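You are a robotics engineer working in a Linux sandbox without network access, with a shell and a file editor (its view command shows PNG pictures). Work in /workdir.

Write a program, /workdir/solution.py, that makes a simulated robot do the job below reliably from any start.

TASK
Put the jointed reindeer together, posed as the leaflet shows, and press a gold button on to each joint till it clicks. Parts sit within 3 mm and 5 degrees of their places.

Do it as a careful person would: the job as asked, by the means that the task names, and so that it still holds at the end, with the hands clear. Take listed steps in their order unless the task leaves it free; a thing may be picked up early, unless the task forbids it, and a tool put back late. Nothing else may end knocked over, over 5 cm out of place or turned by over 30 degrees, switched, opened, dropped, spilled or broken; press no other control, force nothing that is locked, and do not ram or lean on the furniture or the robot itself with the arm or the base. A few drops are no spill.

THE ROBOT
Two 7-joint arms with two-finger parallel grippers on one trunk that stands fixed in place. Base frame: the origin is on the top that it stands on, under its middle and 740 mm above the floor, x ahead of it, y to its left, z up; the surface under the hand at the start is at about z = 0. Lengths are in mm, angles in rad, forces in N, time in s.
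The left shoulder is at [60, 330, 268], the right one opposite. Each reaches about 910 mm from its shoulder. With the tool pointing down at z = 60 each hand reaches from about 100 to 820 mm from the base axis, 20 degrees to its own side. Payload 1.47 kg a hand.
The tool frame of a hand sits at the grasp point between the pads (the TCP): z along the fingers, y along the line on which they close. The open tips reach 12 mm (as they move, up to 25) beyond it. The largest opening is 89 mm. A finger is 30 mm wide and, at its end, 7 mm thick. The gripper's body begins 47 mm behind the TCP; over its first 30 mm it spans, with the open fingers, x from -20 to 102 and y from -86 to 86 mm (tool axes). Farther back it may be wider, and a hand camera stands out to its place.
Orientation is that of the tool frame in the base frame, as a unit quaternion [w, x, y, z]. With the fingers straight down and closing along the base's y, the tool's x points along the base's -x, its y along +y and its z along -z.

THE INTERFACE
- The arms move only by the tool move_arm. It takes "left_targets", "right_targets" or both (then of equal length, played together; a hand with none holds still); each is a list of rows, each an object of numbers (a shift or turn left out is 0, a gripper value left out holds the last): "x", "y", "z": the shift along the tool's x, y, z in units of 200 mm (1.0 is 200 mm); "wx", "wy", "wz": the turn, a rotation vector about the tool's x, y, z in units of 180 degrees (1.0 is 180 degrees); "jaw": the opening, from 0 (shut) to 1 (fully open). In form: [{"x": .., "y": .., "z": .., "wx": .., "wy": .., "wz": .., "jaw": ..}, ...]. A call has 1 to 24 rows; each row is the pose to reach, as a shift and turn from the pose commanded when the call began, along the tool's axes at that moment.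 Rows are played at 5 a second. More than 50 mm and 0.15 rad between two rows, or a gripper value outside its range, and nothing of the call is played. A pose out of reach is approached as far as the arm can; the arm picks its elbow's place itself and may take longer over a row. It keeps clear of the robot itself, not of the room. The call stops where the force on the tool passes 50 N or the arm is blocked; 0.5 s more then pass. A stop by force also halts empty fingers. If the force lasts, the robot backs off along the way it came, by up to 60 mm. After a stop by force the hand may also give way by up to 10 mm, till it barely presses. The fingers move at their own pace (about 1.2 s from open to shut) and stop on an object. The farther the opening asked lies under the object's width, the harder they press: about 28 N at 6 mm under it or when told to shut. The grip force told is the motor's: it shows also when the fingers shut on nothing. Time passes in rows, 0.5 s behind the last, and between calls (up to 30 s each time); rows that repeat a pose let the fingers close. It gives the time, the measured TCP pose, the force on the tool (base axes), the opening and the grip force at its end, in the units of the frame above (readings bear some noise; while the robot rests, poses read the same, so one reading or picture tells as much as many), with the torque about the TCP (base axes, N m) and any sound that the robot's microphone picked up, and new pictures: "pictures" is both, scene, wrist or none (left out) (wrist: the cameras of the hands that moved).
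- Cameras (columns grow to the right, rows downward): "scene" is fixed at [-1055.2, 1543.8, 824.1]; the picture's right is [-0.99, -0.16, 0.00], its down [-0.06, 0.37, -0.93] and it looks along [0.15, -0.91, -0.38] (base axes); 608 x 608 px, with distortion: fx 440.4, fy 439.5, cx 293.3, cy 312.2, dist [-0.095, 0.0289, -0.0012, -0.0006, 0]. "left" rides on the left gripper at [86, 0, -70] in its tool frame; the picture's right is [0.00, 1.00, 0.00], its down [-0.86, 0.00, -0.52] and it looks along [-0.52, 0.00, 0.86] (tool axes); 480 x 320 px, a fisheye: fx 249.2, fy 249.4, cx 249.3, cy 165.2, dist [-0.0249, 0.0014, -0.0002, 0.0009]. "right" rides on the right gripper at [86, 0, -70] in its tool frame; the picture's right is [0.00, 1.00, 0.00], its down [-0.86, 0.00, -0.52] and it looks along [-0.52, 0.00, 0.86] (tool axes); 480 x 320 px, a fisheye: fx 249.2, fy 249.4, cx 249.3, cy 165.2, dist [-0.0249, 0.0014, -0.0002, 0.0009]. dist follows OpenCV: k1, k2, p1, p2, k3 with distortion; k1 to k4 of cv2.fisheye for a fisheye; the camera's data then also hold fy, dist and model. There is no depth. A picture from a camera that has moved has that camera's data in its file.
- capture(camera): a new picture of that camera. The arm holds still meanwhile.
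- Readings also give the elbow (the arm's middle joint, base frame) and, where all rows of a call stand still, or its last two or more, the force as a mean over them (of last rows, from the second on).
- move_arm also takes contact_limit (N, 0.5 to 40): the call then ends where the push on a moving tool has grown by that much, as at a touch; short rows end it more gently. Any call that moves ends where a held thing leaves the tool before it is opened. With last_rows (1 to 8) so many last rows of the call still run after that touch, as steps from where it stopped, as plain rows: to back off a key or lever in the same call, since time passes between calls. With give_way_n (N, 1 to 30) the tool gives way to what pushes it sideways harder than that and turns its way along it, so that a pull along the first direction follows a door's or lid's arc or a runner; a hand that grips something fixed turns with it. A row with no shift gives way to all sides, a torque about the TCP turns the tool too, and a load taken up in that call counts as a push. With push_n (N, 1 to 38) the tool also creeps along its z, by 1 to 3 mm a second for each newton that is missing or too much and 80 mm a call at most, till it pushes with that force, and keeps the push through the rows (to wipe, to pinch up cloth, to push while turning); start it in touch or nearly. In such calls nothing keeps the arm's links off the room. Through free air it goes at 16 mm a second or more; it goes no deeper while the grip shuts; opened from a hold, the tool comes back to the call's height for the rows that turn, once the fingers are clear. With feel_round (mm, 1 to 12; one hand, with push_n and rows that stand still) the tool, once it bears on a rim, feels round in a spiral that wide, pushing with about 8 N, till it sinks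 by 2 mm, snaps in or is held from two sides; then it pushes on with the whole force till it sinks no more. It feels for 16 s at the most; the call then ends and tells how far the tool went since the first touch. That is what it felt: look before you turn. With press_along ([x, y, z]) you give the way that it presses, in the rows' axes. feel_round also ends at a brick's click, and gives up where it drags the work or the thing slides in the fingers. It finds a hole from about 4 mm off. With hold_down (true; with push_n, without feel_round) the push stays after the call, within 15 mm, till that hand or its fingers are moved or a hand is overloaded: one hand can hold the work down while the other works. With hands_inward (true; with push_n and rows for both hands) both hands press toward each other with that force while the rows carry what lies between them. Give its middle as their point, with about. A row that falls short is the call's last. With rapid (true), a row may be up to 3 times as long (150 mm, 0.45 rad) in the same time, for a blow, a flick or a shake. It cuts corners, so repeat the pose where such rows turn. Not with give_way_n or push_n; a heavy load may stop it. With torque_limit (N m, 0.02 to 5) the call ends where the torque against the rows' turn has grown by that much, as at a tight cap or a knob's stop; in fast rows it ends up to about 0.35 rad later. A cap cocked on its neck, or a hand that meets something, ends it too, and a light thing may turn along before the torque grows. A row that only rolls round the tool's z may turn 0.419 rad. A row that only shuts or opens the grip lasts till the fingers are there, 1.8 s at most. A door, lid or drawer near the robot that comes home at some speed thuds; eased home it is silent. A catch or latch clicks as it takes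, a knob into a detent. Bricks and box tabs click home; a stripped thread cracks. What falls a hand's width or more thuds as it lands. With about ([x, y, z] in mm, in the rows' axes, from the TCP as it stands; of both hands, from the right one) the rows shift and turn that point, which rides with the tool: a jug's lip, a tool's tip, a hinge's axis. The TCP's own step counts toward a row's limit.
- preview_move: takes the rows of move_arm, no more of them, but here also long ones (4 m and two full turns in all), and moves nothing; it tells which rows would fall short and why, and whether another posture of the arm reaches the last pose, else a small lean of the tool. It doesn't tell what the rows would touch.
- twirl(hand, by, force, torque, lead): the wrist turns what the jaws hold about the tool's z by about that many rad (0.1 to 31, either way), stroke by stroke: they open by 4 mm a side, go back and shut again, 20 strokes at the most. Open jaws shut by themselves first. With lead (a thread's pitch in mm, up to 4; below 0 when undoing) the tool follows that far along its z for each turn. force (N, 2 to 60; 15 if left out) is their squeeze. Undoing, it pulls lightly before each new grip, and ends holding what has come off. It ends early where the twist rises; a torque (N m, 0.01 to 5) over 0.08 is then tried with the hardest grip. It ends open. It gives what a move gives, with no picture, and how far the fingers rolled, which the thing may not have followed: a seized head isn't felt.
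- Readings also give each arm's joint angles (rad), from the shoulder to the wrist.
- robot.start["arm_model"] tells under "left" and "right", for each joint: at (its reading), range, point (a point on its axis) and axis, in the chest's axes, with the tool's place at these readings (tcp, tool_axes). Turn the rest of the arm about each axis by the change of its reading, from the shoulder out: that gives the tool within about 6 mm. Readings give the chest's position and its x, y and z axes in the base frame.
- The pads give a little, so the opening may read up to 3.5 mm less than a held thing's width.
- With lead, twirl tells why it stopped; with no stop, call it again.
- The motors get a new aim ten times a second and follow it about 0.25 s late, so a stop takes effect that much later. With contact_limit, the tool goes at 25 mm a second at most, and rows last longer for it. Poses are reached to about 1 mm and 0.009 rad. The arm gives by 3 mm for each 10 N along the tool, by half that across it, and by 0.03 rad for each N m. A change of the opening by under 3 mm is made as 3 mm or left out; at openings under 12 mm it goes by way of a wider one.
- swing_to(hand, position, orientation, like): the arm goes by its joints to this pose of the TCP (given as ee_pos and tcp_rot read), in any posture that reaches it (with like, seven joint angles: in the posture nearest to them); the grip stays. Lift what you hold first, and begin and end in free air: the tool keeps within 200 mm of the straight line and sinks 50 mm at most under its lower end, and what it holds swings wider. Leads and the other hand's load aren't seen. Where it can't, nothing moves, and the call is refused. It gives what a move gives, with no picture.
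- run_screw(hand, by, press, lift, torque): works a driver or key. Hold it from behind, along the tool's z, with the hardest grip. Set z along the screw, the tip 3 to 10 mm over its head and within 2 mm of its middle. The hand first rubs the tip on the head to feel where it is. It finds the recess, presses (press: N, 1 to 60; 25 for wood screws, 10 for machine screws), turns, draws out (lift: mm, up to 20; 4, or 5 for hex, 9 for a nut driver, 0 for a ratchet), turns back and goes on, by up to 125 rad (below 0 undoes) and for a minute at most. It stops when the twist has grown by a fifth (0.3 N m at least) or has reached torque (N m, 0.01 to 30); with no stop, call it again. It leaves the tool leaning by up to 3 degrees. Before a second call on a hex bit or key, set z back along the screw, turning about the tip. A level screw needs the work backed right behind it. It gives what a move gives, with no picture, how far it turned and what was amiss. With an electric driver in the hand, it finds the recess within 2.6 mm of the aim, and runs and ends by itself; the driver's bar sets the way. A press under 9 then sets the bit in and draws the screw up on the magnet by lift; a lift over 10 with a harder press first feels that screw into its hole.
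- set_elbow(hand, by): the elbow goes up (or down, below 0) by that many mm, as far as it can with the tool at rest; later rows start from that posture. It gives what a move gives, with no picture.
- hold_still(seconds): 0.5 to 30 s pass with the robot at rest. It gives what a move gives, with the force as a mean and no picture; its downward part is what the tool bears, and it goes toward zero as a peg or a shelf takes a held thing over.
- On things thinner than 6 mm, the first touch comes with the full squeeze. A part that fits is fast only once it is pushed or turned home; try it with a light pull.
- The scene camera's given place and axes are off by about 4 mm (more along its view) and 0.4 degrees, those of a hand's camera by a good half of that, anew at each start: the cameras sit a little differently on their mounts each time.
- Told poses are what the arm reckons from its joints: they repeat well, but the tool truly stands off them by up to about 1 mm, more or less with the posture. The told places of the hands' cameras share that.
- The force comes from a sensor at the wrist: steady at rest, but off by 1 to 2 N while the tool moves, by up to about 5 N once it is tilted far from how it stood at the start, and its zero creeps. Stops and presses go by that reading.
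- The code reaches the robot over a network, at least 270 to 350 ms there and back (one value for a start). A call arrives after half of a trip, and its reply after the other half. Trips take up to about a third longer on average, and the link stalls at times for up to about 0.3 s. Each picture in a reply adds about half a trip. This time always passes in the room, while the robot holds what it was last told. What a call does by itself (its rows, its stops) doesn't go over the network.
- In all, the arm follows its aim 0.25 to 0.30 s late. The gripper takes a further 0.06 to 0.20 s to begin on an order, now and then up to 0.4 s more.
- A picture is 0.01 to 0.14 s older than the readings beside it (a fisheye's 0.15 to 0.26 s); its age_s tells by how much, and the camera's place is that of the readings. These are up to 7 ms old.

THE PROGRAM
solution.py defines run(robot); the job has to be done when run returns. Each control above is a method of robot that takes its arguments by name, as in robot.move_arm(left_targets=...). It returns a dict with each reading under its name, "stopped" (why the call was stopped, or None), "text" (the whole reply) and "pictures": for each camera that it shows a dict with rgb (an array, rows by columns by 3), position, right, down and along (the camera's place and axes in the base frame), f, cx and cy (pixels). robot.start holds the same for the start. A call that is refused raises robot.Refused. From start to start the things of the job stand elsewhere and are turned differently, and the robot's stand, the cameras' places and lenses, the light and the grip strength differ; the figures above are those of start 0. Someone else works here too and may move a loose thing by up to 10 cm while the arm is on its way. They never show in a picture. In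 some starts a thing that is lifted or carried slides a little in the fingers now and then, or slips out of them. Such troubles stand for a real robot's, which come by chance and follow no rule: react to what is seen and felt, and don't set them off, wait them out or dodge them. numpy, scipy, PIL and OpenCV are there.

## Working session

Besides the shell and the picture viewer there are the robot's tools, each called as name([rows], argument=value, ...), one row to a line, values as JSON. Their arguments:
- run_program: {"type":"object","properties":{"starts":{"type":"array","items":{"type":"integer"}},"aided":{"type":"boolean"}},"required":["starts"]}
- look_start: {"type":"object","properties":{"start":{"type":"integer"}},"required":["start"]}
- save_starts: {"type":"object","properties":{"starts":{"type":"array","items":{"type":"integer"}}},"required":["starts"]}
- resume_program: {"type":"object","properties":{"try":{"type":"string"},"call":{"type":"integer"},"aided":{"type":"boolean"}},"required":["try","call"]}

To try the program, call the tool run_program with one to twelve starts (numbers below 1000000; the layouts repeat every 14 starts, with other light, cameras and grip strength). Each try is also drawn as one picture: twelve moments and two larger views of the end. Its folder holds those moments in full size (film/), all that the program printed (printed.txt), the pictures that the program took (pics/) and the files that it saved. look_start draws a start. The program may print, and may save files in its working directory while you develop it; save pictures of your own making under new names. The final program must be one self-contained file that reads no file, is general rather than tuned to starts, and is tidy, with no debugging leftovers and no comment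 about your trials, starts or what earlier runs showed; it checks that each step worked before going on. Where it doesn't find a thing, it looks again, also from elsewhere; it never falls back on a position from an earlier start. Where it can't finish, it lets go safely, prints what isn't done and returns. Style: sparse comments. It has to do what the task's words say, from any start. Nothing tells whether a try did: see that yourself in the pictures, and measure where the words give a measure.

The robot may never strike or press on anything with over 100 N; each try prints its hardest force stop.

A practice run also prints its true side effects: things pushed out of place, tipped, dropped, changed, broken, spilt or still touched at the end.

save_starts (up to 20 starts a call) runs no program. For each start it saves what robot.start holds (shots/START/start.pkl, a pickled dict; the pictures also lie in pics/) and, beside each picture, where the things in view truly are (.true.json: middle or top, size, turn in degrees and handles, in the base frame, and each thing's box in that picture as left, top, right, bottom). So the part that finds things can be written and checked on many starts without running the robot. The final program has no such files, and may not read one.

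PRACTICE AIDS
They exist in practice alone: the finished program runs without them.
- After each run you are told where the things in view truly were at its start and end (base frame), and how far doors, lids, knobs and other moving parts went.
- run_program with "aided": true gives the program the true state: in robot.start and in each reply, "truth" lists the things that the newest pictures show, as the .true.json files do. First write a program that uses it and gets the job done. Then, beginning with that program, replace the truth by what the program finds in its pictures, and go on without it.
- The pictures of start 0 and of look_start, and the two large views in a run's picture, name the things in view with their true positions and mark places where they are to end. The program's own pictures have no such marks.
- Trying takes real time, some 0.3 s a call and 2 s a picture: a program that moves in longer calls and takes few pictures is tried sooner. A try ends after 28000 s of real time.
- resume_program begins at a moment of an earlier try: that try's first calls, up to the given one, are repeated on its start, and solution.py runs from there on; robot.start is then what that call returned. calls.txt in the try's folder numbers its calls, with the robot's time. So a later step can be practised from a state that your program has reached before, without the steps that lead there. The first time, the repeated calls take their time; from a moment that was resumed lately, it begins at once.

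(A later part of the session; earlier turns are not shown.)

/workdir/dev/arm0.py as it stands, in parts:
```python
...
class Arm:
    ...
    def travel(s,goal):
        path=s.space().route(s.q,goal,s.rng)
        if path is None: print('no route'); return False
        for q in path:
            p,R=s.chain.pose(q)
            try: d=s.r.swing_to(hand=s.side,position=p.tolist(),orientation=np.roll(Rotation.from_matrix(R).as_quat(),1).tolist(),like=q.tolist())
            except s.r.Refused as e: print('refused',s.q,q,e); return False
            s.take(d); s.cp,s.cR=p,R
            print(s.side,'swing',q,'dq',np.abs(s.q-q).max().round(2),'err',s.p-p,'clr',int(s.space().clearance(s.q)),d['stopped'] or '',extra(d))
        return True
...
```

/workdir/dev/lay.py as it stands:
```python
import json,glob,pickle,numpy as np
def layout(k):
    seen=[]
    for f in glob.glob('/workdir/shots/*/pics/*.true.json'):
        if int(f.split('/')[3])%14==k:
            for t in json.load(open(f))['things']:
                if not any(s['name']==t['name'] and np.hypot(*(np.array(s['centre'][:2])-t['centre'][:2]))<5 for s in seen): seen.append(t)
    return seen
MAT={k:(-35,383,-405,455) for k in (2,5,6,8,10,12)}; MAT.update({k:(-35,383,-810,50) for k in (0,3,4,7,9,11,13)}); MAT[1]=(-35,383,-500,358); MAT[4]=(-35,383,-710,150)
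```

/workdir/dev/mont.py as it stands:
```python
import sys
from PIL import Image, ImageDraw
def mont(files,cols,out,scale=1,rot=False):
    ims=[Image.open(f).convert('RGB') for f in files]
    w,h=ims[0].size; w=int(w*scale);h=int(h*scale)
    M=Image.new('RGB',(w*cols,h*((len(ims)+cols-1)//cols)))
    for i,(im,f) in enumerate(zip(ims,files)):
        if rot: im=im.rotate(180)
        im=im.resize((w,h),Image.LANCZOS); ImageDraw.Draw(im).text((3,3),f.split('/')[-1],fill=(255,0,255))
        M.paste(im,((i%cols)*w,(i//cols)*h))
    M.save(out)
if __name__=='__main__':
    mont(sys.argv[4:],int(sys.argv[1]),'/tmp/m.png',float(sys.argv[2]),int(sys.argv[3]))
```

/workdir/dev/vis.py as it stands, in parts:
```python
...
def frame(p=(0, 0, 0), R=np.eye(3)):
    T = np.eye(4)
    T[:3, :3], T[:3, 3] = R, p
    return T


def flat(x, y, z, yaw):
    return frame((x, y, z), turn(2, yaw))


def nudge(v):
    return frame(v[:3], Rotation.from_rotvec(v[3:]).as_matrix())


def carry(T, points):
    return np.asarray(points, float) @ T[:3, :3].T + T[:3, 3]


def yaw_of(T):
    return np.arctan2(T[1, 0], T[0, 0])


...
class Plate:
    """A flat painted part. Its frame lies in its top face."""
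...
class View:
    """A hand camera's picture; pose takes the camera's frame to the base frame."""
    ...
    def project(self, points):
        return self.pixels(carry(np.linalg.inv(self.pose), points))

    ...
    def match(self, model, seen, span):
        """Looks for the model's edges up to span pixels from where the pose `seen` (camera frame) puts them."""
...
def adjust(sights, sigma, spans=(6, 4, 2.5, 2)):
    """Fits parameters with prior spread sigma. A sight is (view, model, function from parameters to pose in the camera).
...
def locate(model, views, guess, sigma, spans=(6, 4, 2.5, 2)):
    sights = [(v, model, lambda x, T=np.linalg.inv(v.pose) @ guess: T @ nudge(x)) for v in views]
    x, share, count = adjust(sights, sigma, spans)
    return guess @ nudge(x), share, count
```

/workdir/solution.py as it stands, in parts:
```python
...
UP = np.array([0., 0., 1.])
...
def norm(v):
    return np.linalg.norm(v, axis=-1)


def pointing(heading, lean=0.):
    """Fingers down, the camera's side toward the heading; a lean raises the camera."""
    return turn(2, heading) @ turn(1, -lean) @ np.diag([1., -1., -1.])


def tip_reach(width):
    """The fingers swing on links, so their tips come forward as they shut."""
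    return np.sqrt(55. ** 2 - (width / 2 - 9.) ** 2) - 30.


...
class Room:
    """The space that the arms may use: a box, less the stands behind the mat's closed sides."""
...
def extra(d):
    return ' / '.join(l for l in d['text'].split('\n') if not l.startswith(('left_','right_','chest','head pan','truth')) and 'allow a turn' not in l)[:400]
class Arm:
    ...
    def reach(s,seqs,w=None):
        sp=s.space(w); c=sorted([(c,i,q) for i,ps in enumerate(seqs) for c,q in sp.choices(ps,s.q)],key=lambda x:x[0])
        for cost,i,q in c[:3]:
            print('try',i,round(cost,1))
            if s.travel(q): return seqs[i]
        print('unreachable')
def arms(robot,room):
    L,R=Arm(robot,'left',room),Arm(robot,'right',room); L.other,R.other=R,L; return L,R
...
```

View /workdir/start0/pics/000_left.png

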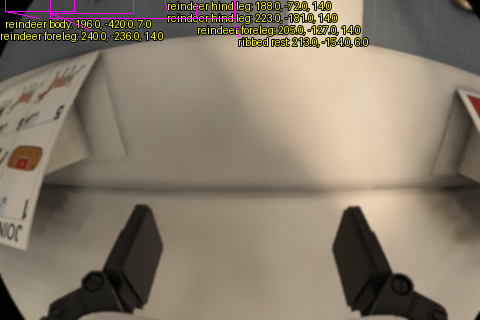

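```bash
cd /workdir; ls runs/008_start10/pics; python3 dev/mont.py 4 0.8 0 runs/008_start10/pics/*_right.png runs/008_start10/pics/*_left.png; cd dev; python3 -c "
from lay import *
for k in range(14):
    print(k, ' | '.join('%s %d,%d,%d %s'%(t['name'],*t['centre'],t.get('yaw',t.get('turn',''))) for t in sorted(layout(k),key=lambda t:t['name']) ))
print(layout(10)[:3])
"
```

```text
000_left.json
000_left.png
000_right.json
000_right.png
000_scene.json
000_scene.png
004_right.json
004_right.png
008_right.json
008_right.png
013_right.json
013_right.png
018_right.json
018_right.png
022_right.json
022_right.png
029_right.json
029_right.png
034_right.json
034_right.png
038_right.json
038_right.png
039_right.json
039_right.png
041_right.json
041_right.png
042_right.json
042_right.png
062_right.json
062_right.png
065_right.json
065_right.png
071_left.json
071_left.png
075_left.json
075_left.png
082_left.json
082_left.png
086_left.json
086_left.png
090_left.json
090_left.png
095_left.json
095_left.png
0 leaflet 494,-438,131 -86.0 | reindeer body 196,-419,7 -91.0 | reindeer foreleg 205,-127,14 -72.0 | reindeer foreleg 240,-236,14 -72.0 | reindeer head 209,-695,14 -90.0 | reindeer hind leg 188,-72,14 -72.0 | reindeer hind leg 223,-181,14 -72.0 | reindeer tail 194,-599,14 -90.0 | ribbed rest 206,-655,6 0.0 | ribbed rest 213,-154,6 18.0 | snap button 93,-208,5 -51.0 | snap button 32,-589,5 -86.0 | snap button 48,-162,5 -88.0 | snap button 18,-558,5 -86.0 | snap button 14,-625,5 -87.0
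1 reindeer body 144,-75,7 93.0 | reindeer foreleg 214,-397,14 91.0 | reindeer foreleg 212,-283,14 91.0 | reindeer head 214,177,14 91.0 | reindeer hind leg 215,-455,14 91.0 | reindeer hind leg 212,-341,14 91.0 | reindeer tail 231,81,14 91.0 | ribbed rest 214,-369,6 -179.0 | ribbed rest 218,137,6 -179.0 | snap button 288,18,5 99.0 | snap button 288,-201,5 69.0 | snap button 312,105,5 107.0 | snap button 331,-169,5 91.0 | snap button 368,130,5 87.0 | snap button 371,-349,5 56.0
2 leaflet 501,-8,131 -88.0 | reindeer body 192,2,7 -87.0 | reindeer foreleg 192,282,14 -84.0 | reindeer foreleg 204,169,14 -84.0 | reindeer head 297,-258,14 -58.0 | reindeer hind leg 186,339,14 -84.0 | reindeer hind leg 198,226,14 -84.0 | reindeer tail 233,-185,14 -58.0 | ribbed rest 273,-226,6 32.0 | ribbed rest 195,254,6 6.0 | snap button 113,-170,5 -89.0 | snap button 134,-131,5 -68.0 | snap button 39,142,5 -127.0 | snap button 53,-145,5 -105.0 | snap button 78,226,5 -121.0 | snap button -20,102,5 -82.0
3 leaflet 513,-429,131 -93.0 | reindeer body 192,-386,7 -108.0 | reindeer foreleg 156,-113,14 -73.0 | reindeer foreleg 190,-222,14 -73.0 | reindeer head 258,-668,14 -69.0 | reindeer hind leg 140,-57,14 -73.0 | reindeer hind leg 173,-166,14 -73.0 | reindeer tail 209,-583,14 -69.0 | ribbed rest 240,-631,6 21.0 | ribbed rest 164,-139,6 17.0 | snap button 96,-607,5 -118.0 | snap button -3,-226,5 -112.0 | snap button 105,-661,5 -124.0 | snap button -7,-132,5 -104.0 | snap button 9,-523,5 -127.0 | snap button 8,-88,5 -98.0
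4 leaflet 492,-225,131 -88.0 | reindeer body 214,-278,7 -57.0 | reindeer foreleg 225,-19,14 -98.0 | reindeer foreleg 209,-132,14 -98.0 | reindeer head 286,-561,14 -93.0 | reindeer hind leg 234,38,14 -98.0 | reindeer hind leg 218,-75,14 -98.0 | reindeer tail 276,-465,14 -93.0 | ribbed rest 285,-521,6 -3.0 | ribbed rest 221,-47,6 -8.0 | snap button 92,-500,5 -82.0 | snap button 148,-575,5 -60.0 | snap button 48,-486,5 -62.0
5 leaflet 517,-46,131 -95.0 | reindeer body 140,31,7 -60.0 | reindeer foreleg 222,315,14 -97.0 | reindeer foreleg 209,201,14 -97.0 | reindeer head 234,-270,14 -75.0 | reindeer hind leg 230,372,14 -97.0 | reindeer hind leg 216,259,14 -97.0 | reindeer tail 194,-181,14 -75.0 | ribbed rest 221,-232,6 15.0 | ribbed rest 219,287,6 -7.0 | snap button -17,-106,5 -86.0 | snap button 72,182,5 -63.0 | snap button 89,-137,5 -53.0 | snap button 37,248,5 -84.0 | snap button 74,-201,5 -104.0 | snap button 78,215,5 -85.0
6 leaflet 511,-23,131 -94.0 | reindeer body 208,11,7 -98.0 | reindeer foreleg 196,328,14 -85.0 | reindeer foreleg 205,214,14 -85.0 | reindeer head 227,-290,14 -115.0 | reindeer hind leg 191,385,14 -85.0 | reindeer hind leg 201,272,14 -85.0 | reindeer tail 253,-197,14 -115.0 | ribbed rest 241,-253,6 -25.0 | ribbed rest 198,300,6 5.0 | snap button 71,189,5 -54.0 | snap button 95,-182,5 -53.0 | snap button 90,-257,5 -89.0 | snap button 20,-75,5 -105.0 | snap button 25,257,5 -110.0 | snap button 25,215,5 -80.0
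7 leaflet 514,-256,131 -89.0 | reindeer body 186,-363,7 -91.0 | reindeer foreleg 156,-105,14 -103.0 | reindeer foreleg 130,-216,14 -103.0 | reindeer head 177,-702,14 -98.0 | reindeer hind leg 169,-49,14 -103.0 | reindeer hind leg 144,-160,14 -103.0 | reindeer tail 174,-605,14 -98.0 | ribbed rest 179,-662,6 -8.0 | ribbed rest 150,-132,6 -13.0 | snap button 176,-509,5 -101.0 | snap button -13,-244,5 -65.0 | snap button 31,-474,5 -77.0 | snap button 23,-200,5 -69.0 | snap button -7,-562,5 -68.0 | snap button 6,-111,5 -86.0
8 leaflet 509,-15,131 -88.0 | reindeer body 214,-5,7 -62.0 | reindeer foreleg 274,303,14 -83.0 | reindeer foreleg 288,190,14 -83.0 | reindeer head 186,-279,14 -97.0 | reindeer hind leg 268,360,14 -83.0 | reindeer hind leg 282,247,14 -83.0 | reindeer tail 182,-182,14 -97.0 | ribbed rest 278,275,6 7.0 | ribbed rest 187,-239,6 -7.0 | snap button 157,166,5 -99.0
9 leaflet 509,-341,131 -85.0 | reindeer body 212,-362,7 -119.0 | reindeer foreleg 154,-63,14 -75.0 | reindeer foreleg 185,-173,14 -75.0 | reindeer head 231,-668,14 -75.0 | reindeer hind leg 140,-7,14 -75.0 | reindeer hind leg 170,-117,14 -75.0 | reindeer tail 191,-579,14 -75.0 | ribbed rest 217,-630,6 15.0 | snap button -6,-467,5 -128.0 | snap button -15,-194,5 -75.0 | snap button 80,-656,5 -76.0 | snap button -7,-605,5 -102.0
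10 leaflet 506,-10,131 -90.0 | reindeer body 192,-23,7 -91.0 | reindeer foreleg 285,281,14 -109.0 | reindeer foreleg 247,174,14 -109.0 | reindeer head 228,-298,14 -85.0 | reindeer hind leg 305,335,14 -109.0 | reindeer hind leg 267,228,14 -109.0 | reindeer tail 204,-204,14 -85.0 | ribbed rest 221,-258,6 5.0 | ribbed rest 276,255,6 -19.0 | snap button 32,-131,5 -70.0 | snap button 164,278,5 -112.0 | snap button 47,-176,5 -73.0 | snap button 140,242,5 -115.0 | snap button 75,-222,5 -99.0 | snap button 27,210,5 -115.0
11 leaflet 508,-448,131 -85.0 | reindeer body 203,-359,7 -78.0 | reindeer foreleg 248,-97,14 -56.0 | reindeer foreleg 311,-191,14 -56.0 | reindeer head 259,-641,14 -112.0 | reindeer hind leg 216,-49,14 -56.0 | reindeer hind leg 280,-143,14 -56.0 | reindeer tail 281,-547,14 -112.0 | ribbed rest 263,-120,6 34.0 | ribbed rest 271,-603,6 -22.0 | snap button 126,-460,5 -60.0 | snap button -13,-512,5 -76.0 | snap button -11,-210,5 -68.0 | snap button 150,-596,5 -118.0
12 leaflet 521,-47,131 -91.0 | reindeer body 147,11,7 -56.0 | reindeer foreleg 236,294,14 -115.0 | reindeer foreleg 188,190,14 -115.0 | reindeer head 202,-293,14 -119.0 | reindeer hind leg 260,346,14 -115.0 | reindeer hind leg 212,242,14 -115.0 | reindeer tail 236,-202,14 -119.0 | ribbed rest 219,-257,6 -29.0 | ribbed rest 224,268,6 -25.0
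13 leaflet 518,-335,131 -89.0 | reindeer body 206,-375,7 -101.0 | reindeer foreleg 220,-91,14 -98.0 | reindeer foreleg 203,-204,14 -98.0 | reindeer head 235,-660,14 -98.0 | reindeer hind leg 229,-34,14 -98.0 | reindeer hind leg 212,-147,14 -98.0 | reindeer tail 234,-562,14 -98.0 | ribbed rest 238,-620,6 -8.0 | ribbed rest 215,-119,6 -8.0 | snap button 86,-520,5 -87.0 | snap button 114,-218,5 -72.0 | snap button 8,-507,5 -65.0 | snap button 9,-237,5 -86.0 | snap button 17,-663,5 -77.0
[{'name': 'reindeer body', 'centre': [192.0, -23.0, 7.0], 'size': [165.0, 71.0, 13.0], 'yaw': -91.0, 'tilt': 0, 'foot_top_z': [0.0, 13.0], 'box': [275, 306, 329, 328]}, {'name': 'reindeer hind leg', 'centre': [305.0, 335.0, 14.0], 'size': [29.0, 105.0, 4.0], 'yaw': -109.0, 'tilt': 0, 'foot_top_z': [12.0, 16.0], 'box': [180, 268, 201, 297]}, {'name': 'reindeer hind leg', 'centre': [267.0, 228.0, 14.0], 'size': [29.0, 105.0, 4.0], 'yaw': -109.0, 'tilt': 0, 'foot_top_z': [12.0, 16.0], 'box': [212, 278, 232, 308]}]
```

View /tmp/m.png

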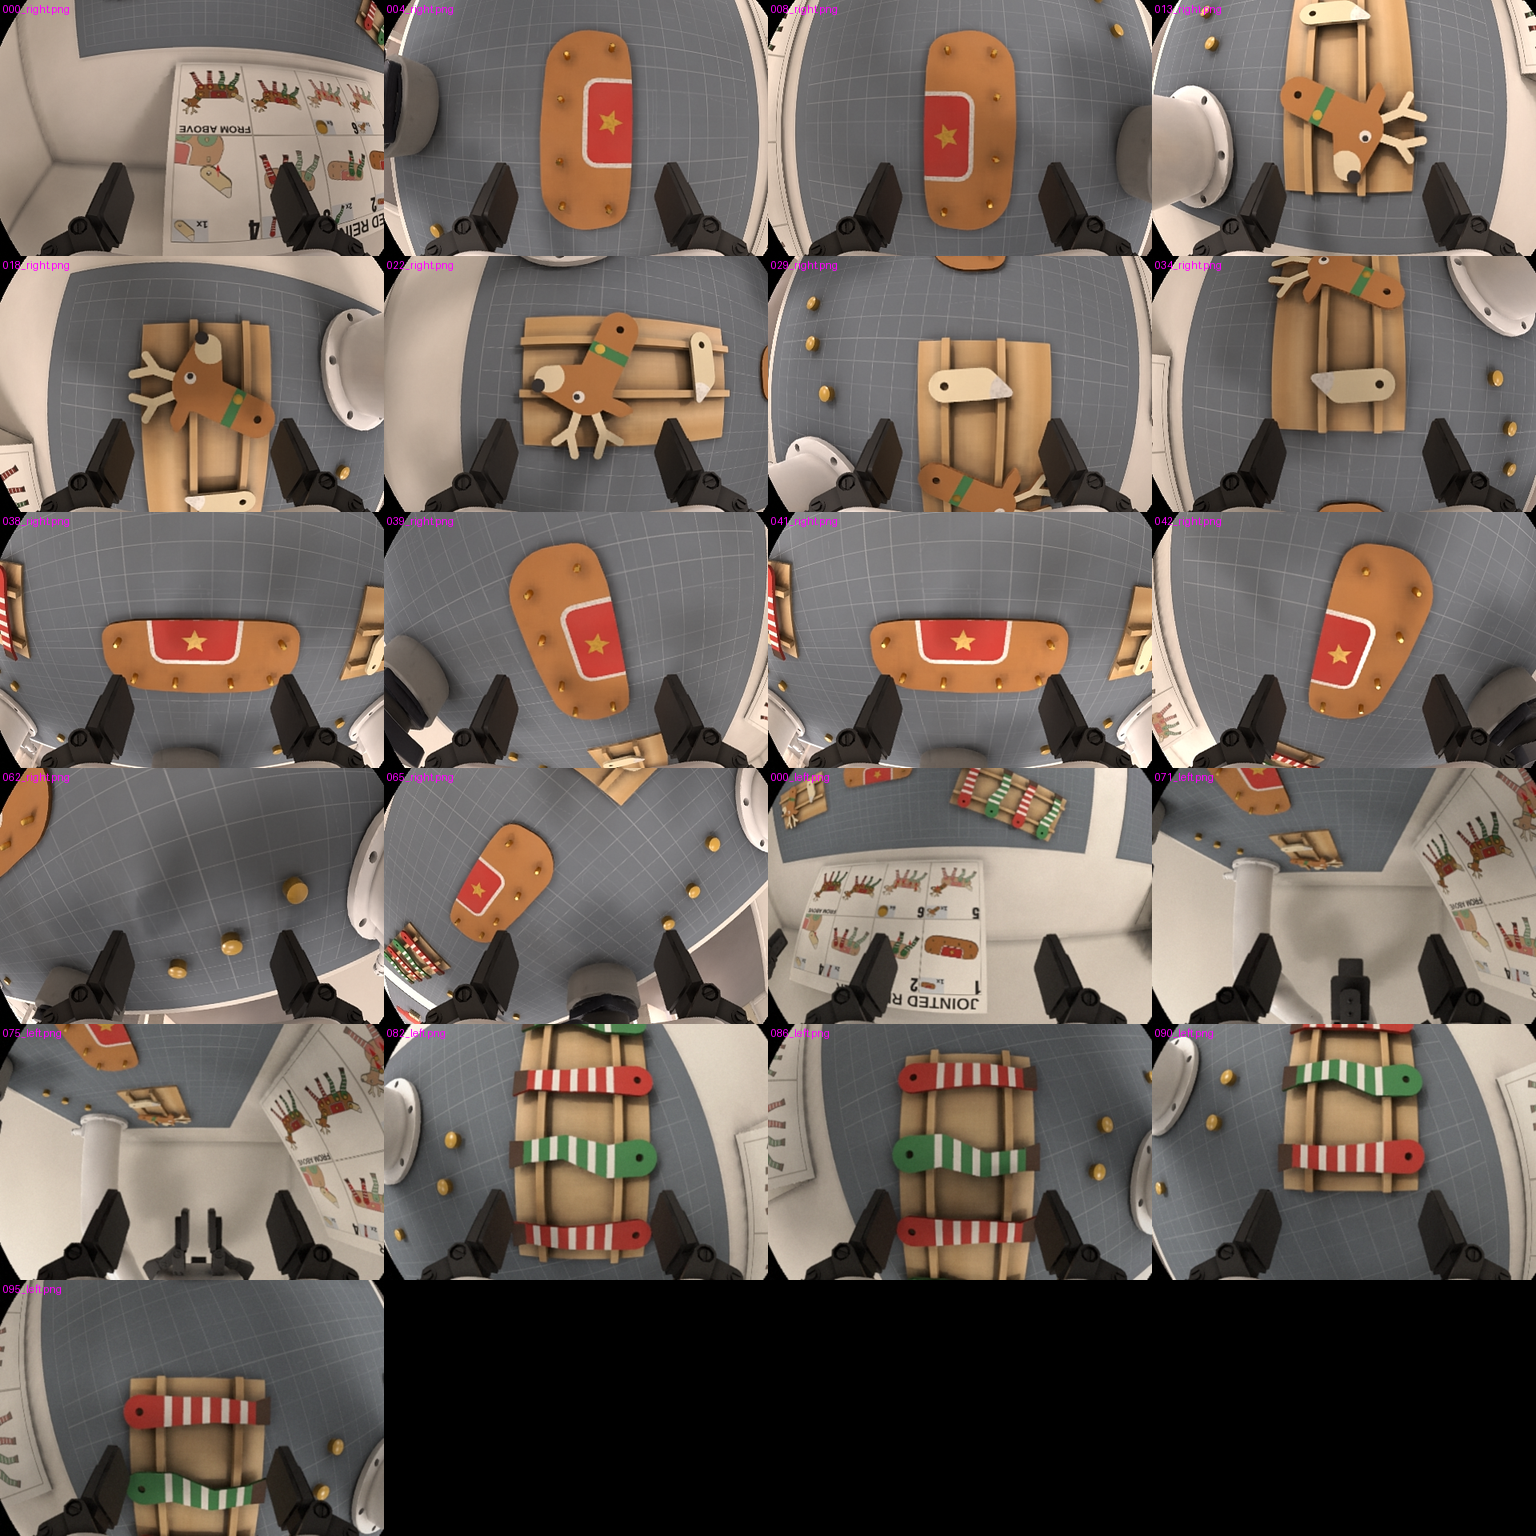

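```bash
cd /workdir/dev; cat > build.py <<'EOF'
import sys,re
mods=sys.argv[1:]
local={'kin','shapes','vis','arm0','arm','eyes','job','find'}
imports=[];body=[]
for m in mods:
    lines=[]
    for l in open('/workdir/dev/'+m+'.py').read().split('\n'):
        k=re.match(r'(from|import) (\w+)',l)
        if k:
            if k.group(2) not in local and l not in imports: imports.append(l)
        else: lines.append(l)
    body.append('\n'.join(lines).strip('\n'))
imports.sort(key=lambda l:(l.startswith('from'),l))
open('/workdir/solution.py','w').write('\n'.join(imports)+'\n\n'+'\n\n\n'.join(body)+'\n')
EOF
cat > e6.py <<'EOF'
PLACES=[('hind leg',-57.0,-15.1,-22.4),('hind leg',-22.1,-18.3,-0.4),('foreleg',23.75,-18.45,0.2),('foreleg',58.65,-16.35,23.7),('tail',-64.9,19.75,48.6),('head',60.8,19.25,-9.7)]
M={n:Plate(n) for n in DRAWINGS}
def pr(T): return '%s yaw %.1f tilt %s'%(T[:3,3].round(2),np.degrees(yaw_of(T)),np.degrees(T[2,:2]).round(1))
def guess(name,x,y,z,yaw):
    P=np.vstack([p for _,p in M[name].solid]); c=(P.max(0)+P.min(0))/2
    return flat(x,y,z,np.radians(yaw))@frame((-c[0],-c[1],0))
def snap(A):
    d=A.r.capture(camera=A.side); v=View(d['pictures'][A.side],A.fix)
    T=frame(A.p,A.R); z=tip_reach(A.w)
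    for s in (-1,1):
        pts=[(x,s*y,zz) for x in (-17,17) for y,zz in ((A.w/2-1.5,z+1),(A.w/2+10,z+1),(A.w/2-1.5,-45),(A.w/2+30,-45))]
        cv2.fillConvexPoly(v.clear,cv2.convexHull(v.project(carry(T,pts)).round().astype(np.int32)),0)
    return v
def go(A,T,dz=0,**kw): return A.go(T[:3,3]+UP*dz,T[:3,:3],**kw)
def calibrate(A,B,hs):
    A.fix=np.eye(4); vs=[]
    for h in hs:
        A.reach([[(B[:3,3]+[10,0,56],pointing(h))]]); A.r.hold_still(seconds=.5); vs.append(snap(A))
    B,sh,n=locate(M['body'],vs[:1],B,[3,3,.01,1e-4,1e-4,.05])
    x,sh,n=adjust([(v,M['body'],lambda x,v=v:np.linalg.inv(v.told@nudge(x[:6]))@B@nudge(x[6:])) for v in vs],[2,2,2,.005,.005,.005,3,3,.1,.003,.003,.05],(10,6,4,2.5,2))
    A.fix=nudge(x[:6]); B=B@nudge(x[6:]); print('## cal',A.side,x[:3],x[3:6]*1000,sh,pr(B)); return B
GRIP={'hind leg':(-2.3,-37,-18.5,20),'foreleg':(1,-40,1.5,19),'tail':(-1.3,18,4.4,22),'head':(8,16.6,-25.8,28)}
FLAT=[3,3,.01,1e-4,1e-4,.05]
def part(A,B,k,P,flip=0,deep=2):
    name,px,py,a=PLACES[k]; gx,gy,ga,w=GRIP[name]; m=M[name]
    G=frame((gx,gy,-4-deep+tip_reach(w)),pointing(np.radians(ga+90+180*flip)))
    T=P@G
    A.reach([[(T[:3,3]+UP*dz,T[:3,:3]) for dz in (60,0)]]); go(A,T,25,jaw=w+16,hold=5)
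    P,sh,n=locate(m,[snap(A)],P,FLAT); print('## found',name,pr(P),sh,n); T=P@G
    go(A,T,12); go(A,T,0,step=3,contact_limit=5); go(A,T,0,jaw=w-8,hold=3)
    H=np.linalg.inv(frame(A.p,A.R))@P
    go(A,T,35,step=10,hold=1)
    Q,sh,n=locate(m,[snap(A)],frame(A.p,A.R)@H,[2,2,1,.03,.03,.05]); print('## inhand',pr(np.linalg.inv(frame(A.p,A.R)@H)@Q),sh,n,A.w)
    H=np.linalg.inv(frame(A.p,A.R))@Q
    S=flat(px,py,4,np.radians(a)); T=B@S@np.linalg.inv(H)
    A.go(A.cp+UP*30)
    A.reach([[(T[:3,3]+UP*dz,T[:3,:3]) for dz in (70,0)]]); go(A,T,14,hold=2)
    for it in range(2):
        v=snap(A); Q,sh,n=locate(m,[v],frame(A.p,A.R)@H,[2,2,.3,.03,.03,.05])
        for _,poly in m.solid: cv2.fillConvexPoly(v.clear,v.project(carry(Q,np.c_[poly,poly[:,0]*0])).round().astype(np.int32),0)
        B,sb,nb=locate(M['body'],[v],B,FLAT)
        print('## above',pr(np.linalg.inv(B@S)@Q),sh,n,'body',pr(B),sb,nb)
        T=B@S@np.linalg.inv(Q)@frame(A.cp,A.cR); go(A,T,11.5,hold=2)
    go(A,T,-1,step=1,contact_limit=3); print('## down',A.p-T[:3,3]); snap(A)
    A.go(A.cp+UP*.5,jaw=w+8,hold=3); A.go(A.cp+UP*25,step=8,hold=2)
    v=snap(A); B,sb,nb=locate(M['body'],[v],B,FLAT); Q,sh,n=locate(m,[v],B@S,[2,2,.5,.03,.05,.1]); print('## result',pr(np.linalg.inv(B@S)@Q),sh,n,'body',pr(B),sb)
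    A.go(A.cp+UP*40)
    return B
def button(A,B,k,xy,h,h2):
    name,px,py,a=PLACES[k]
    T=frame((*xy,tip_reach(14)+3.5),pointing(h))
    A.reach([[(T[:3,3]+UP*dz,T[:3,:3]) for dz in (60,0)]]); d=go(A,T,20,jaw=34,hold=5,pictures='wrist')
    t=min([t for t in d['truth'] if 'button' in t['name']],key=lambda t:norm(np.array(t['centre'][:2])-xy)); print('## button',t); T[:2,3]=t['centre'][:2]
    go(A,T,20); go(A,T,0,step=3,contact_limit=5); snap(A); go(A,T,0,jaw=0,hold=3); go(A,T,60,step=10); snap(A)
    T=frame(carry(B,(px,py,4+3.5+tip_reach(14))),pointing(h2))
    A.reach([[(T[:3,3]+UP*dz,T[:3,:3]) for dz in (60,0)]]); go(A,T,9,hold=2)
    B,sb,nb=locate(M['body'],[snap(A)],B,FLAT); print('## body',pr(B),sb)
    T[:3,3]=carry(B,(px,py,4+3.5+tip_reach(14)))-(A.p-A.cp); go(A,T,7,hold=1)
    d=go(A,T,-1,step=1,contact_limit=3); print('## touch',A.p-T[:3,3],A.f,extra(d)); snap(A)
    for i in range(12):
        d=A.go(A.cp-UP*1.,hold=1); print('## push',A.p-T[:3,3],A.f,extra(d))
        if abs(A.f[2])>30: break
    snap(A); A.go(T[:3,3],jaw=22,hold=3); d=A.go(A.cp+UP*25,step=8,hold=2,pictures='wrist'); print('##',[(t['name'],t['centre'],t['yaw'],t['tilt'],t['foot_top_z']) for t in d['truth']]); A.go(A.cp+UP*40)
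def run(robot):
    L,R=arms(robot,Room([-600,-570],[620,620],[(1,383)]))
    print('##',L.chain.low,L.chain.high)
    allh=np.arange(0,6.28,.52)
    park=lambda A:A.reach([[(np.array([300,A.chain.shoulder[1],280.]),pointing(h))] for h in allh])
    park(R)
    B=calibrate(L,guess('body',192,-23,4,-91),(-1.3,0,1.3))
    B=part(L,B,0,guess('hind leg',267,228,16,-109))
    B=part(L,B,1,guess('hind leg',305,335,16,-109))
    B=part(L,B,2,guess('foreleg',247,174,16,-109))
    park(L)
    B=calibrate(R,B,(-1.3,0,1.3))
    B=part(R,B,4,guess('tail',204,-204,16,-85),0,-.5)
    B=part(R,B,5,guess('head',228,-298,16,-85),0,-.5)
    button(R,B,1,(47,-176),1.,0)
    button(R,B,5,(32,-131),0.5,0)
    park(R)
EOF
python3 build.py kin shapes vis arm0 e6
```

```text
(no output)
```

run_program(starts=[10], aided=true)

```text
start 10: the program crashed; ended at 154 s after 100 calls; force stops 0; side effects: rd tail is still touched; picture: runs/009_start10/film.png
truly, at the start (base frame, mm): reindeer body middle [192.0, -23.0, 7.0], turned -91.0 degrees; reindeer hind leg middle [305.0, 335.0, 14.0], turned -109.0 degrees; reindeer hind leg middle [267.0, 228.0, 14.0], turned -109.0 degrees; reindeer foreleg middle [285.0, 281.0, 14.0], turned -109.0 degrees; reindeer foreleg middle [247.0, 174.0, 14.0], turned -109.0 degrees; reindeer tail middle [204.0, -204.0, 14.0], turned -85.0 degrees; reindeer head middle [228.0, -298.0, 14.0], turned -85.0 degrees; snap button middle [32.0, -131.0, 5.0], turned -70.0 degrees; snap button middle [164.0, 278.0, 5.0], turned -112.0 degrees; snap button middle [47.0, -176.0, 5.0], turned -73.0 degrees; snap button middle [140.0, 242.0, 5.0], turned -115.0 degrees; snap button middle [75.0, -222.0, 5.0], turned -99.0 degrees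; snap button middle [27.0, 210.0, 5.0], turned -115.0 degrees; leaflet middle [506.0, -10.0, 131.0], turned -90.0 degrees; ribbed rest middle [221.0, -258.0, 6.0], turned 5.0 degrees; ribbed rest middle [276.0, 255.0, 6.0], turned -19.0 degrees
truly, at the end (base frame, mm): reindeer body middle [193.0, -23.0, 7.0], turned -91.0 degrees; reindeer hind leg middle [134.0, 1.0, 5.0], turned -92.0 degrees; reindeer hind leg middle [142.0, 50.0, 5.0], turned -114.0 degrees; reindeer foreleg middle [282.0, 276.0, 14.0], turned -109.0 degrees; reindeer foreleg middle [133.0, -46.0, 5.0], turned -92.0 degrees; reindeer tail middle [215.0, -54.0, 45.0], turned -60.0 degrees; reindeer head middle [228.0, -298.0, 14.0], turned -85.0 degrees; snap button middle [32.0, -131.0, 5.0], turned -70.0 degrees; snap button middle [47.0, -176.0, 5.0], turned -73.0 degrees; snap button middle [140.0, 242.0, 5.0], turned -115.0 degrees; snap button middle [75.0, -222.0, 5.0], turned -99.0 degrees; snap button middle [27.0, 210.0, 5.0], turned -115.0 degrees; ribbed rest middle [221.0, -258.0, 6.0], turned 5.0 degrees; leaflet middle [506.0, -10.0, 131.0], turned -90.0 degrees; ribbed rest middle [273.0, 250.0, 6.0], turned -20.0 degrees
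ved
try 0 4.3
refused [ 2.13 -0.64 -1.04  2.75  2.42 -0.89 -1.62] [ 2.38  0.12 -1.21  2.4   0.17  0.71  0.14] it found no way there; nothing moved
try 0 4.4
refused [ 2.13 -0.64 -1.04  2.75  2.42 -0.89 -1.62] [ 1.55  0.04 -0.38  2.4   0.03  0.7   0.25] it found no way there; nothing moved
unreachable
right go [224.2  56.2  43.1] err [  -8.4 -110.2   24.9] [  -1.   -3. -311.] dq 0.53 clr 86 f [0.1 0.1 0. ] w 21.2 16.8  time: 150.8 / right hand out of reach, approached as far as the arm can: row 6 (row 6: joint 1 at its end (1 is at the shoulder); short by 25.0 mm and 0.07 rad)
## above [ 61.84 -86.97  39.19] yaw -17.6 tilt [0.4 0.1] 0.9787234042553191 47 body [191.07 -24.53   3.99] yaw -90.9 tilt [-0.1 -0.1] 0.8885135135135135 296
right go [224.4  56.5  40.6] err [  -8.5 -109.9   27.8] [  -5.   -5. -307.] dq 0.44 clr 86 f [ 0.3  0.2 -0.3] w 21.2 16.0  time: 152.3 / right hand out of reach, approached as far as the arm can: row 1 (row 1: joint 1 at its end (1 is at the shoulder); short by 28.0 mm and 0.07 rad)
## above [ 61.3  -85.97  39.58] yaw -17.6 tilt [0.4 0.2] 0.9791666666666666 48 body [191.   -24.78   3.99] yaw -90.9 tilt [-0.1 -0.1] 0.888135593220339 295
right go [224.2  56.   40.5] err [  -7.4 -108.5   27.9] [   5.   -5. -299.] dq 0.44 clr 86 f [ 0.3 -0.1  0.1] w 21.2 17.1  time: 153.8 / right hand out of reach, approached as far as the arm can: row 1 (row 1: joint 1 at its end (1 is at the shoulder); short by 27.0 mm and 0.07 rad)
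Traceback (most recent call last):
  File "solution.py", line 590, in run
    B=part(R,B,4,guess('tail',204,-204,16,-85),0,-.5)
  File "solution.py", line 558, in part
    go(A,T,-1,step=1,contact_limit=3); print('## down',A.p-T[:3,3]); snap(A)
    ~~^^^^^^^^^^^^^^^^^^^^^^^^^^^^^^^
  File "solution.py", line 528, in go
    def go(A,T,dz=0,**kw): return A.go(T[:3,3]+UP*dz,T[:3,:3],**kw)
                                  ~~~~^^^^^^^^^^^^^^^^^^^^^^^^^^^^^
  File "solution.py", line 489, in go
    d=s.r.move_arm(**{s.side+'_targets':rows+[rows[-1]]*hold},**kw); s.take(d)
Refused: the rows must be a list of 1 to 24 entries
```

```bash
cd /workdir; cut -c1-210 runs/009_start10/printed.txt | grep -v "^try" | grep -E "##|swing|refus|heard|touch|contact" | head -70; python3 dev/mont.py 4 0.8 0 $(ls runs/009_start10/pics/*_left.png | tail -n +5 | head -12) $(ls runs/009_start10/pics/*_right.png | tail -n 4)
```

```text
## [-3.05 -2.02 -3.05 -0.05 -3.05 -1.66 -3.05] [3.05 2.06 3.05 3.16 3.05 3.11 3.05]
right swing [ 0.97 -0.53 -0.68  2.39 -0.22  1.37 -2.46] dq 0.02 err [-0.57 -0.42 -0.34] clr 32  time: 2.1
right swing [ 0.42 -0.9  -0.29  2.56 -0.23  1.46 -2.33] dq 0.02 err [1.4  1.01 0.81] clr 40  time: 4.5
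left swing [ 1.15  0.03  0.05  2.57 -0.    0.55 -0.11] dq 0.03 err [-0.58  0.22 -0.3 ] clr 32  time: 8.2
left swing [ 0.69  0.03  0.5   2.57 -0.03  0.55  1.21] dq 0.01 err [ 0.1   0.22 -0.5 ] clr 75  time: 12.6
left swing [ 0.38  0.04  0.81  2.57 -0.06  0.55  2.53] dq 0.04 err [ 0.09  0.31 -0.6 ] clr 24  time: 16.9
## cal left [ 1.26 -0.63  1.19] [ 0.23 -0.07 -0.4 ] 0.9955686853766618 [190.72 -23.46   4.  ] yaw -91.3 tilt [-0.1 -0. ]
left swing [ 0.42 -0.66  0.04  3.03  0.03  0.78 -0.23] dq 0.0 err [-0.36 -0.16 -0.19] clr 43  time: 23.0
## found hind leg [303.1  213.44  16.  ] yaw -109.3 tilt [0. 0.] 0.9882352941176471 255
## inhand [-1.04  1.81 -0.48] yaw -3.0 tilt [ 2.1 -0.2] 0.7253886010362695 193 21.6
## above [ 3.88 -0.3  13.57] yaw -2.6 tilt [-1.6 -0.4] 0.9746192893401016 197 body [190.35 -23.84   4.  ] yaw -91.2 tilt [-0.1 -0. ] 0.9933993399339934 303
## above [-1.2  -0.29 11.94] yaw 0.1 tilt [-0.2  0.2] 0.9895833333333334 192 body [190.18 -23.83   4.  ] yaw -91.1 tilt [-0.1 -0. ] 1.0 305
## down [ 0.05  0.2  -0.32]
## result [ 0.09  0.11 -0.04] yaw 0.1 tilt [0.1 2.9] 0.9689922480620154 258 body [190.51 -24.06   4.  ] yaw -91.3 tilt [-0.1 -0. ] 0.9517045454545454
left swing [-0.01 -0.58 -0.02  2.98 -0.02  0.74 -0.67] dq 0.01 err [0.04 0.54 0.01] clr 42  time: 52.7
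## found hind leg [340.34 323.75  16.  ] yaw -110.0 tilt [-0.  0.] 0.4115384615384615 260
## inhand [ 1.25  1.82 -0.73] yaw 0.9 tilt [ 0.  -0.1] 0.9209039548022598 177 21.2
## above [ 0.15  0.   14.32] yaw -0.3 tilt [-0.  0.] 0.9887005649717514 177 body [190.72 -23.76   4.  ] yaw -91.2 tilt [-0.1 -0. ] 0.9562043795620438 411
## above [-0.36 -0.08 11.13] yaw 0.3 tilt [ 0.1 -0.1] 0.9772727272727273 176 body [190.72 -23.91   4.  ] yaw -91.3 tilt [-0.1 -0. ] 0.9538834951456311 412
## down [-0.11 -0.12 -0.79]
## result [ 0.26 -0.2  -0.03] yaw -0.6 tilt [0.3 2.9] 0.9629629629629629 243 body [190.56 -24.17   4.  ] yaw -91.2 tilt [-0.1 -0. ] 0.9218390804597701
left swing [ 0.5  -0.61  0.24  2.99  0.2   0.76  0.25] dq 0.01 err [-0.41  0.61  0.6 ] clr 45  time: 82.7
## found foreleg [283.95 163.66  16.  ] yaw -109.4 tilt [0. 0.] 0.2961672473867596 287
## inhand [-1.04 -1.52 -0.57] yaw 2.8 tilt [-0.1  0. ] 0.954337899543379 219 20.4
left swing [ 1.05 -0.07  0.33  2.53  0.04  0.67  1.32] dq 0.06 err [-0.22 -0.23 -0.09] clr 29  time: 96.4
## above [ 0.11 -0.19 13.96] yaw -0.2 tilt [0.3 0.2] 0.9954128440366973 218 body [191.03 -24.15   3.99] yaw -91.3 tilt [-0.1 -0. ] 0.9290187891440501 479
## above [-0.26 -0.21 11.78] yaw 0.3 tilt [-0.3 -0.3] 0.9955156950672646 223 body [190.6  -24.38   3.99] yaw -91.3 tilt [-0.1 -0. ] 0.9267782426778243 478
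## down [-0.04 -0.31 -0.54]
## result [0.26 0.06 0.04] yaw -0.6 tilt [-0.4  2.9] 0.9789473684210527 285 body [190.78 -24.55   3.99] yaw -91.3 tilt [-0.1 -0. ] 0.9014084507042254
left swing [ 0.02 -0.85 -0.02  2.57 -0.01  1.42  1.57] dq 0.02 err [-0.3  -0.19  0.2 ] clr 100  time: 114.5
right swing [ 1.05 -0.1   0.09  2.72  0.02  0.52  2.43] dq 0.07 err [ 0.42  0.05 -0.19] clr 33  time: 120.9
right swing [ 0.93 -0.11  0.22  2.72  0.05  0.52  1.11] dq 0.01 err [-0.38  0.45 -0.69] clr 74  time: 126.1
right swing [ 1.05 -0.1   0.09  2.72  0.02  0.52 -0.17] dq 0.07 err [-0.28  0.45  0.21] clr 23  time: 130.5
## cal right [-1.38  1.23 -0.03] [-4.81 -3.36 -1.49] 0.8978692138133725 [191.33 -24.28   3.99] yaw -91.0 tilt [-0.1 -0.1]
right swing [ 2.15 -0.63 -1.07  2.75  2.4  -0.87 -1.6 ] dq 0.01 err [-0.36 -0.53 -0.66] clr 70  time: 136.1
## found tail [ 186.24 -206.49   16.  ] yaw -84.7 tilt [-0. -0.] 0.9134615384615384 104
## inhand [ 1.16 -1.62  0.33] yaw 0.9 tilt [0.2 0.3] 0.9787234042553191 47 21.2
refused [ 2.13 -0.64 -1.04  2.75  2.42 -0.89 -1.62] [ 1.91  0.05 -0.74  2.4   0.06  0.7   0.23] it found no way there; nothing moved
refused [ 2.13 -0.64 -1.04  2.75  2.42 -0.89 -1.62] [ 2.38  0.12 -1.21  2.4   0.17  0.71  0.14] it found no way there; nothing moved
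refused [ 2.13 -0.64 -1.04  2.75  2.42 -0.89 -1.62] [ 1.55  0.04 -0.38  2.4   0.03  0.7   0.25] it found no way there; nothing moved
## above [ 61.84 -86.97  39.19] yaw -17.6 tilt [0.4 0.1] 0.9787234042553191 47 body [191.07 -24.53   3.99] yaw -90.9 tilt [-0.1 -0.1] 0.8885135135135135 296
## above [ 61.3  -85.97  39.58] yaw -17.6 tilt [0.4 0.2] 0.9791666666666666 48 body [191.   -24.78   3.99] yaw -90.9 tilt [-0.1 -0.1] 0.888135593220339 295
    go(A,T,-1,step=1,contact_limit=3); print('## down',A.p-T[:3,3]); snap(A)
```

View /tmp/m.png

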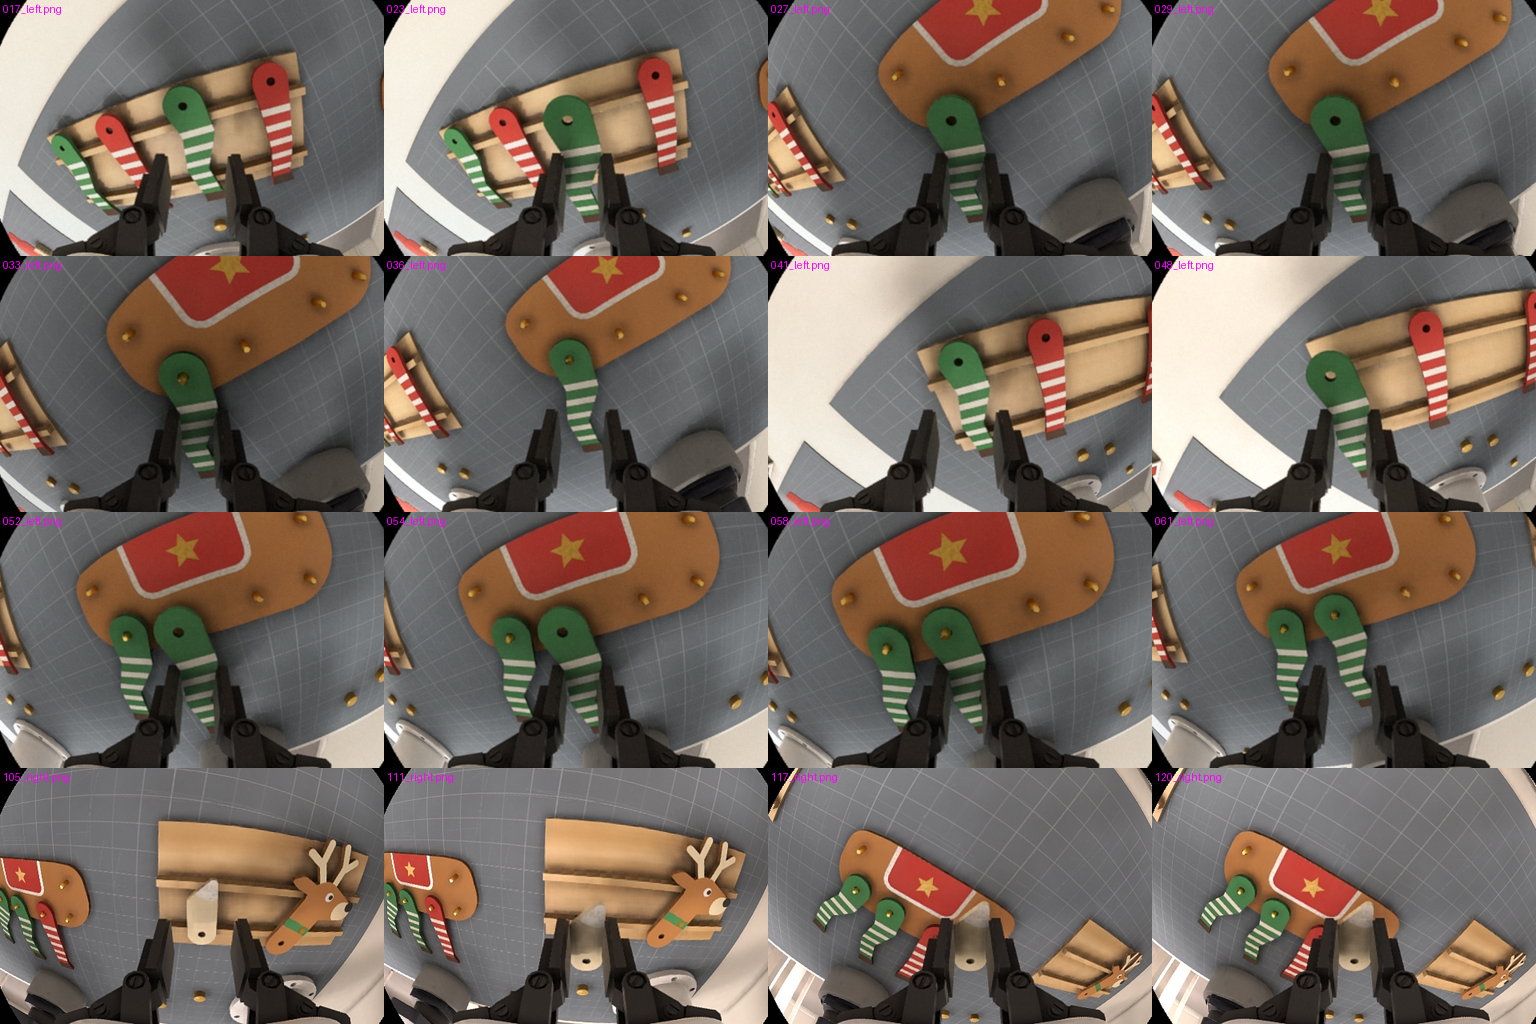

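```bash
cd /workdir/dev; python3 - <<'EOF'
s=open('arm0.py').read()
s=s.replace("        for q in path:\n","        path=[q for a,b in zip([s.q]+path,path) for q in np.linspace(a,b,int(np.abs(b-a)[:6].max()/0.9)+2)[1:]]\n        for q in path:\n")
open('arm0.py','w').write(s)
s=open('e6.py').read()
s=s.replace("-204,16,-85),0,-.5","-204,16,-85),1,-.5").replace("-298,16,-85),0,-.5","-298,16,-85),1,-.5")
s=s.replace("16,-109))","16,-109),0,-.5)").replace("P,sh,n=locate(m,[snap(A)],P,FLAT)","P,sh,n=locate(m,[snap(A)],P,FLAT,(12,8,5,3,2))")
open('e6.py','w').write(s)
EOF
python3 build.py kin shapes vis arm0 e6
```

```text
(no output)
```

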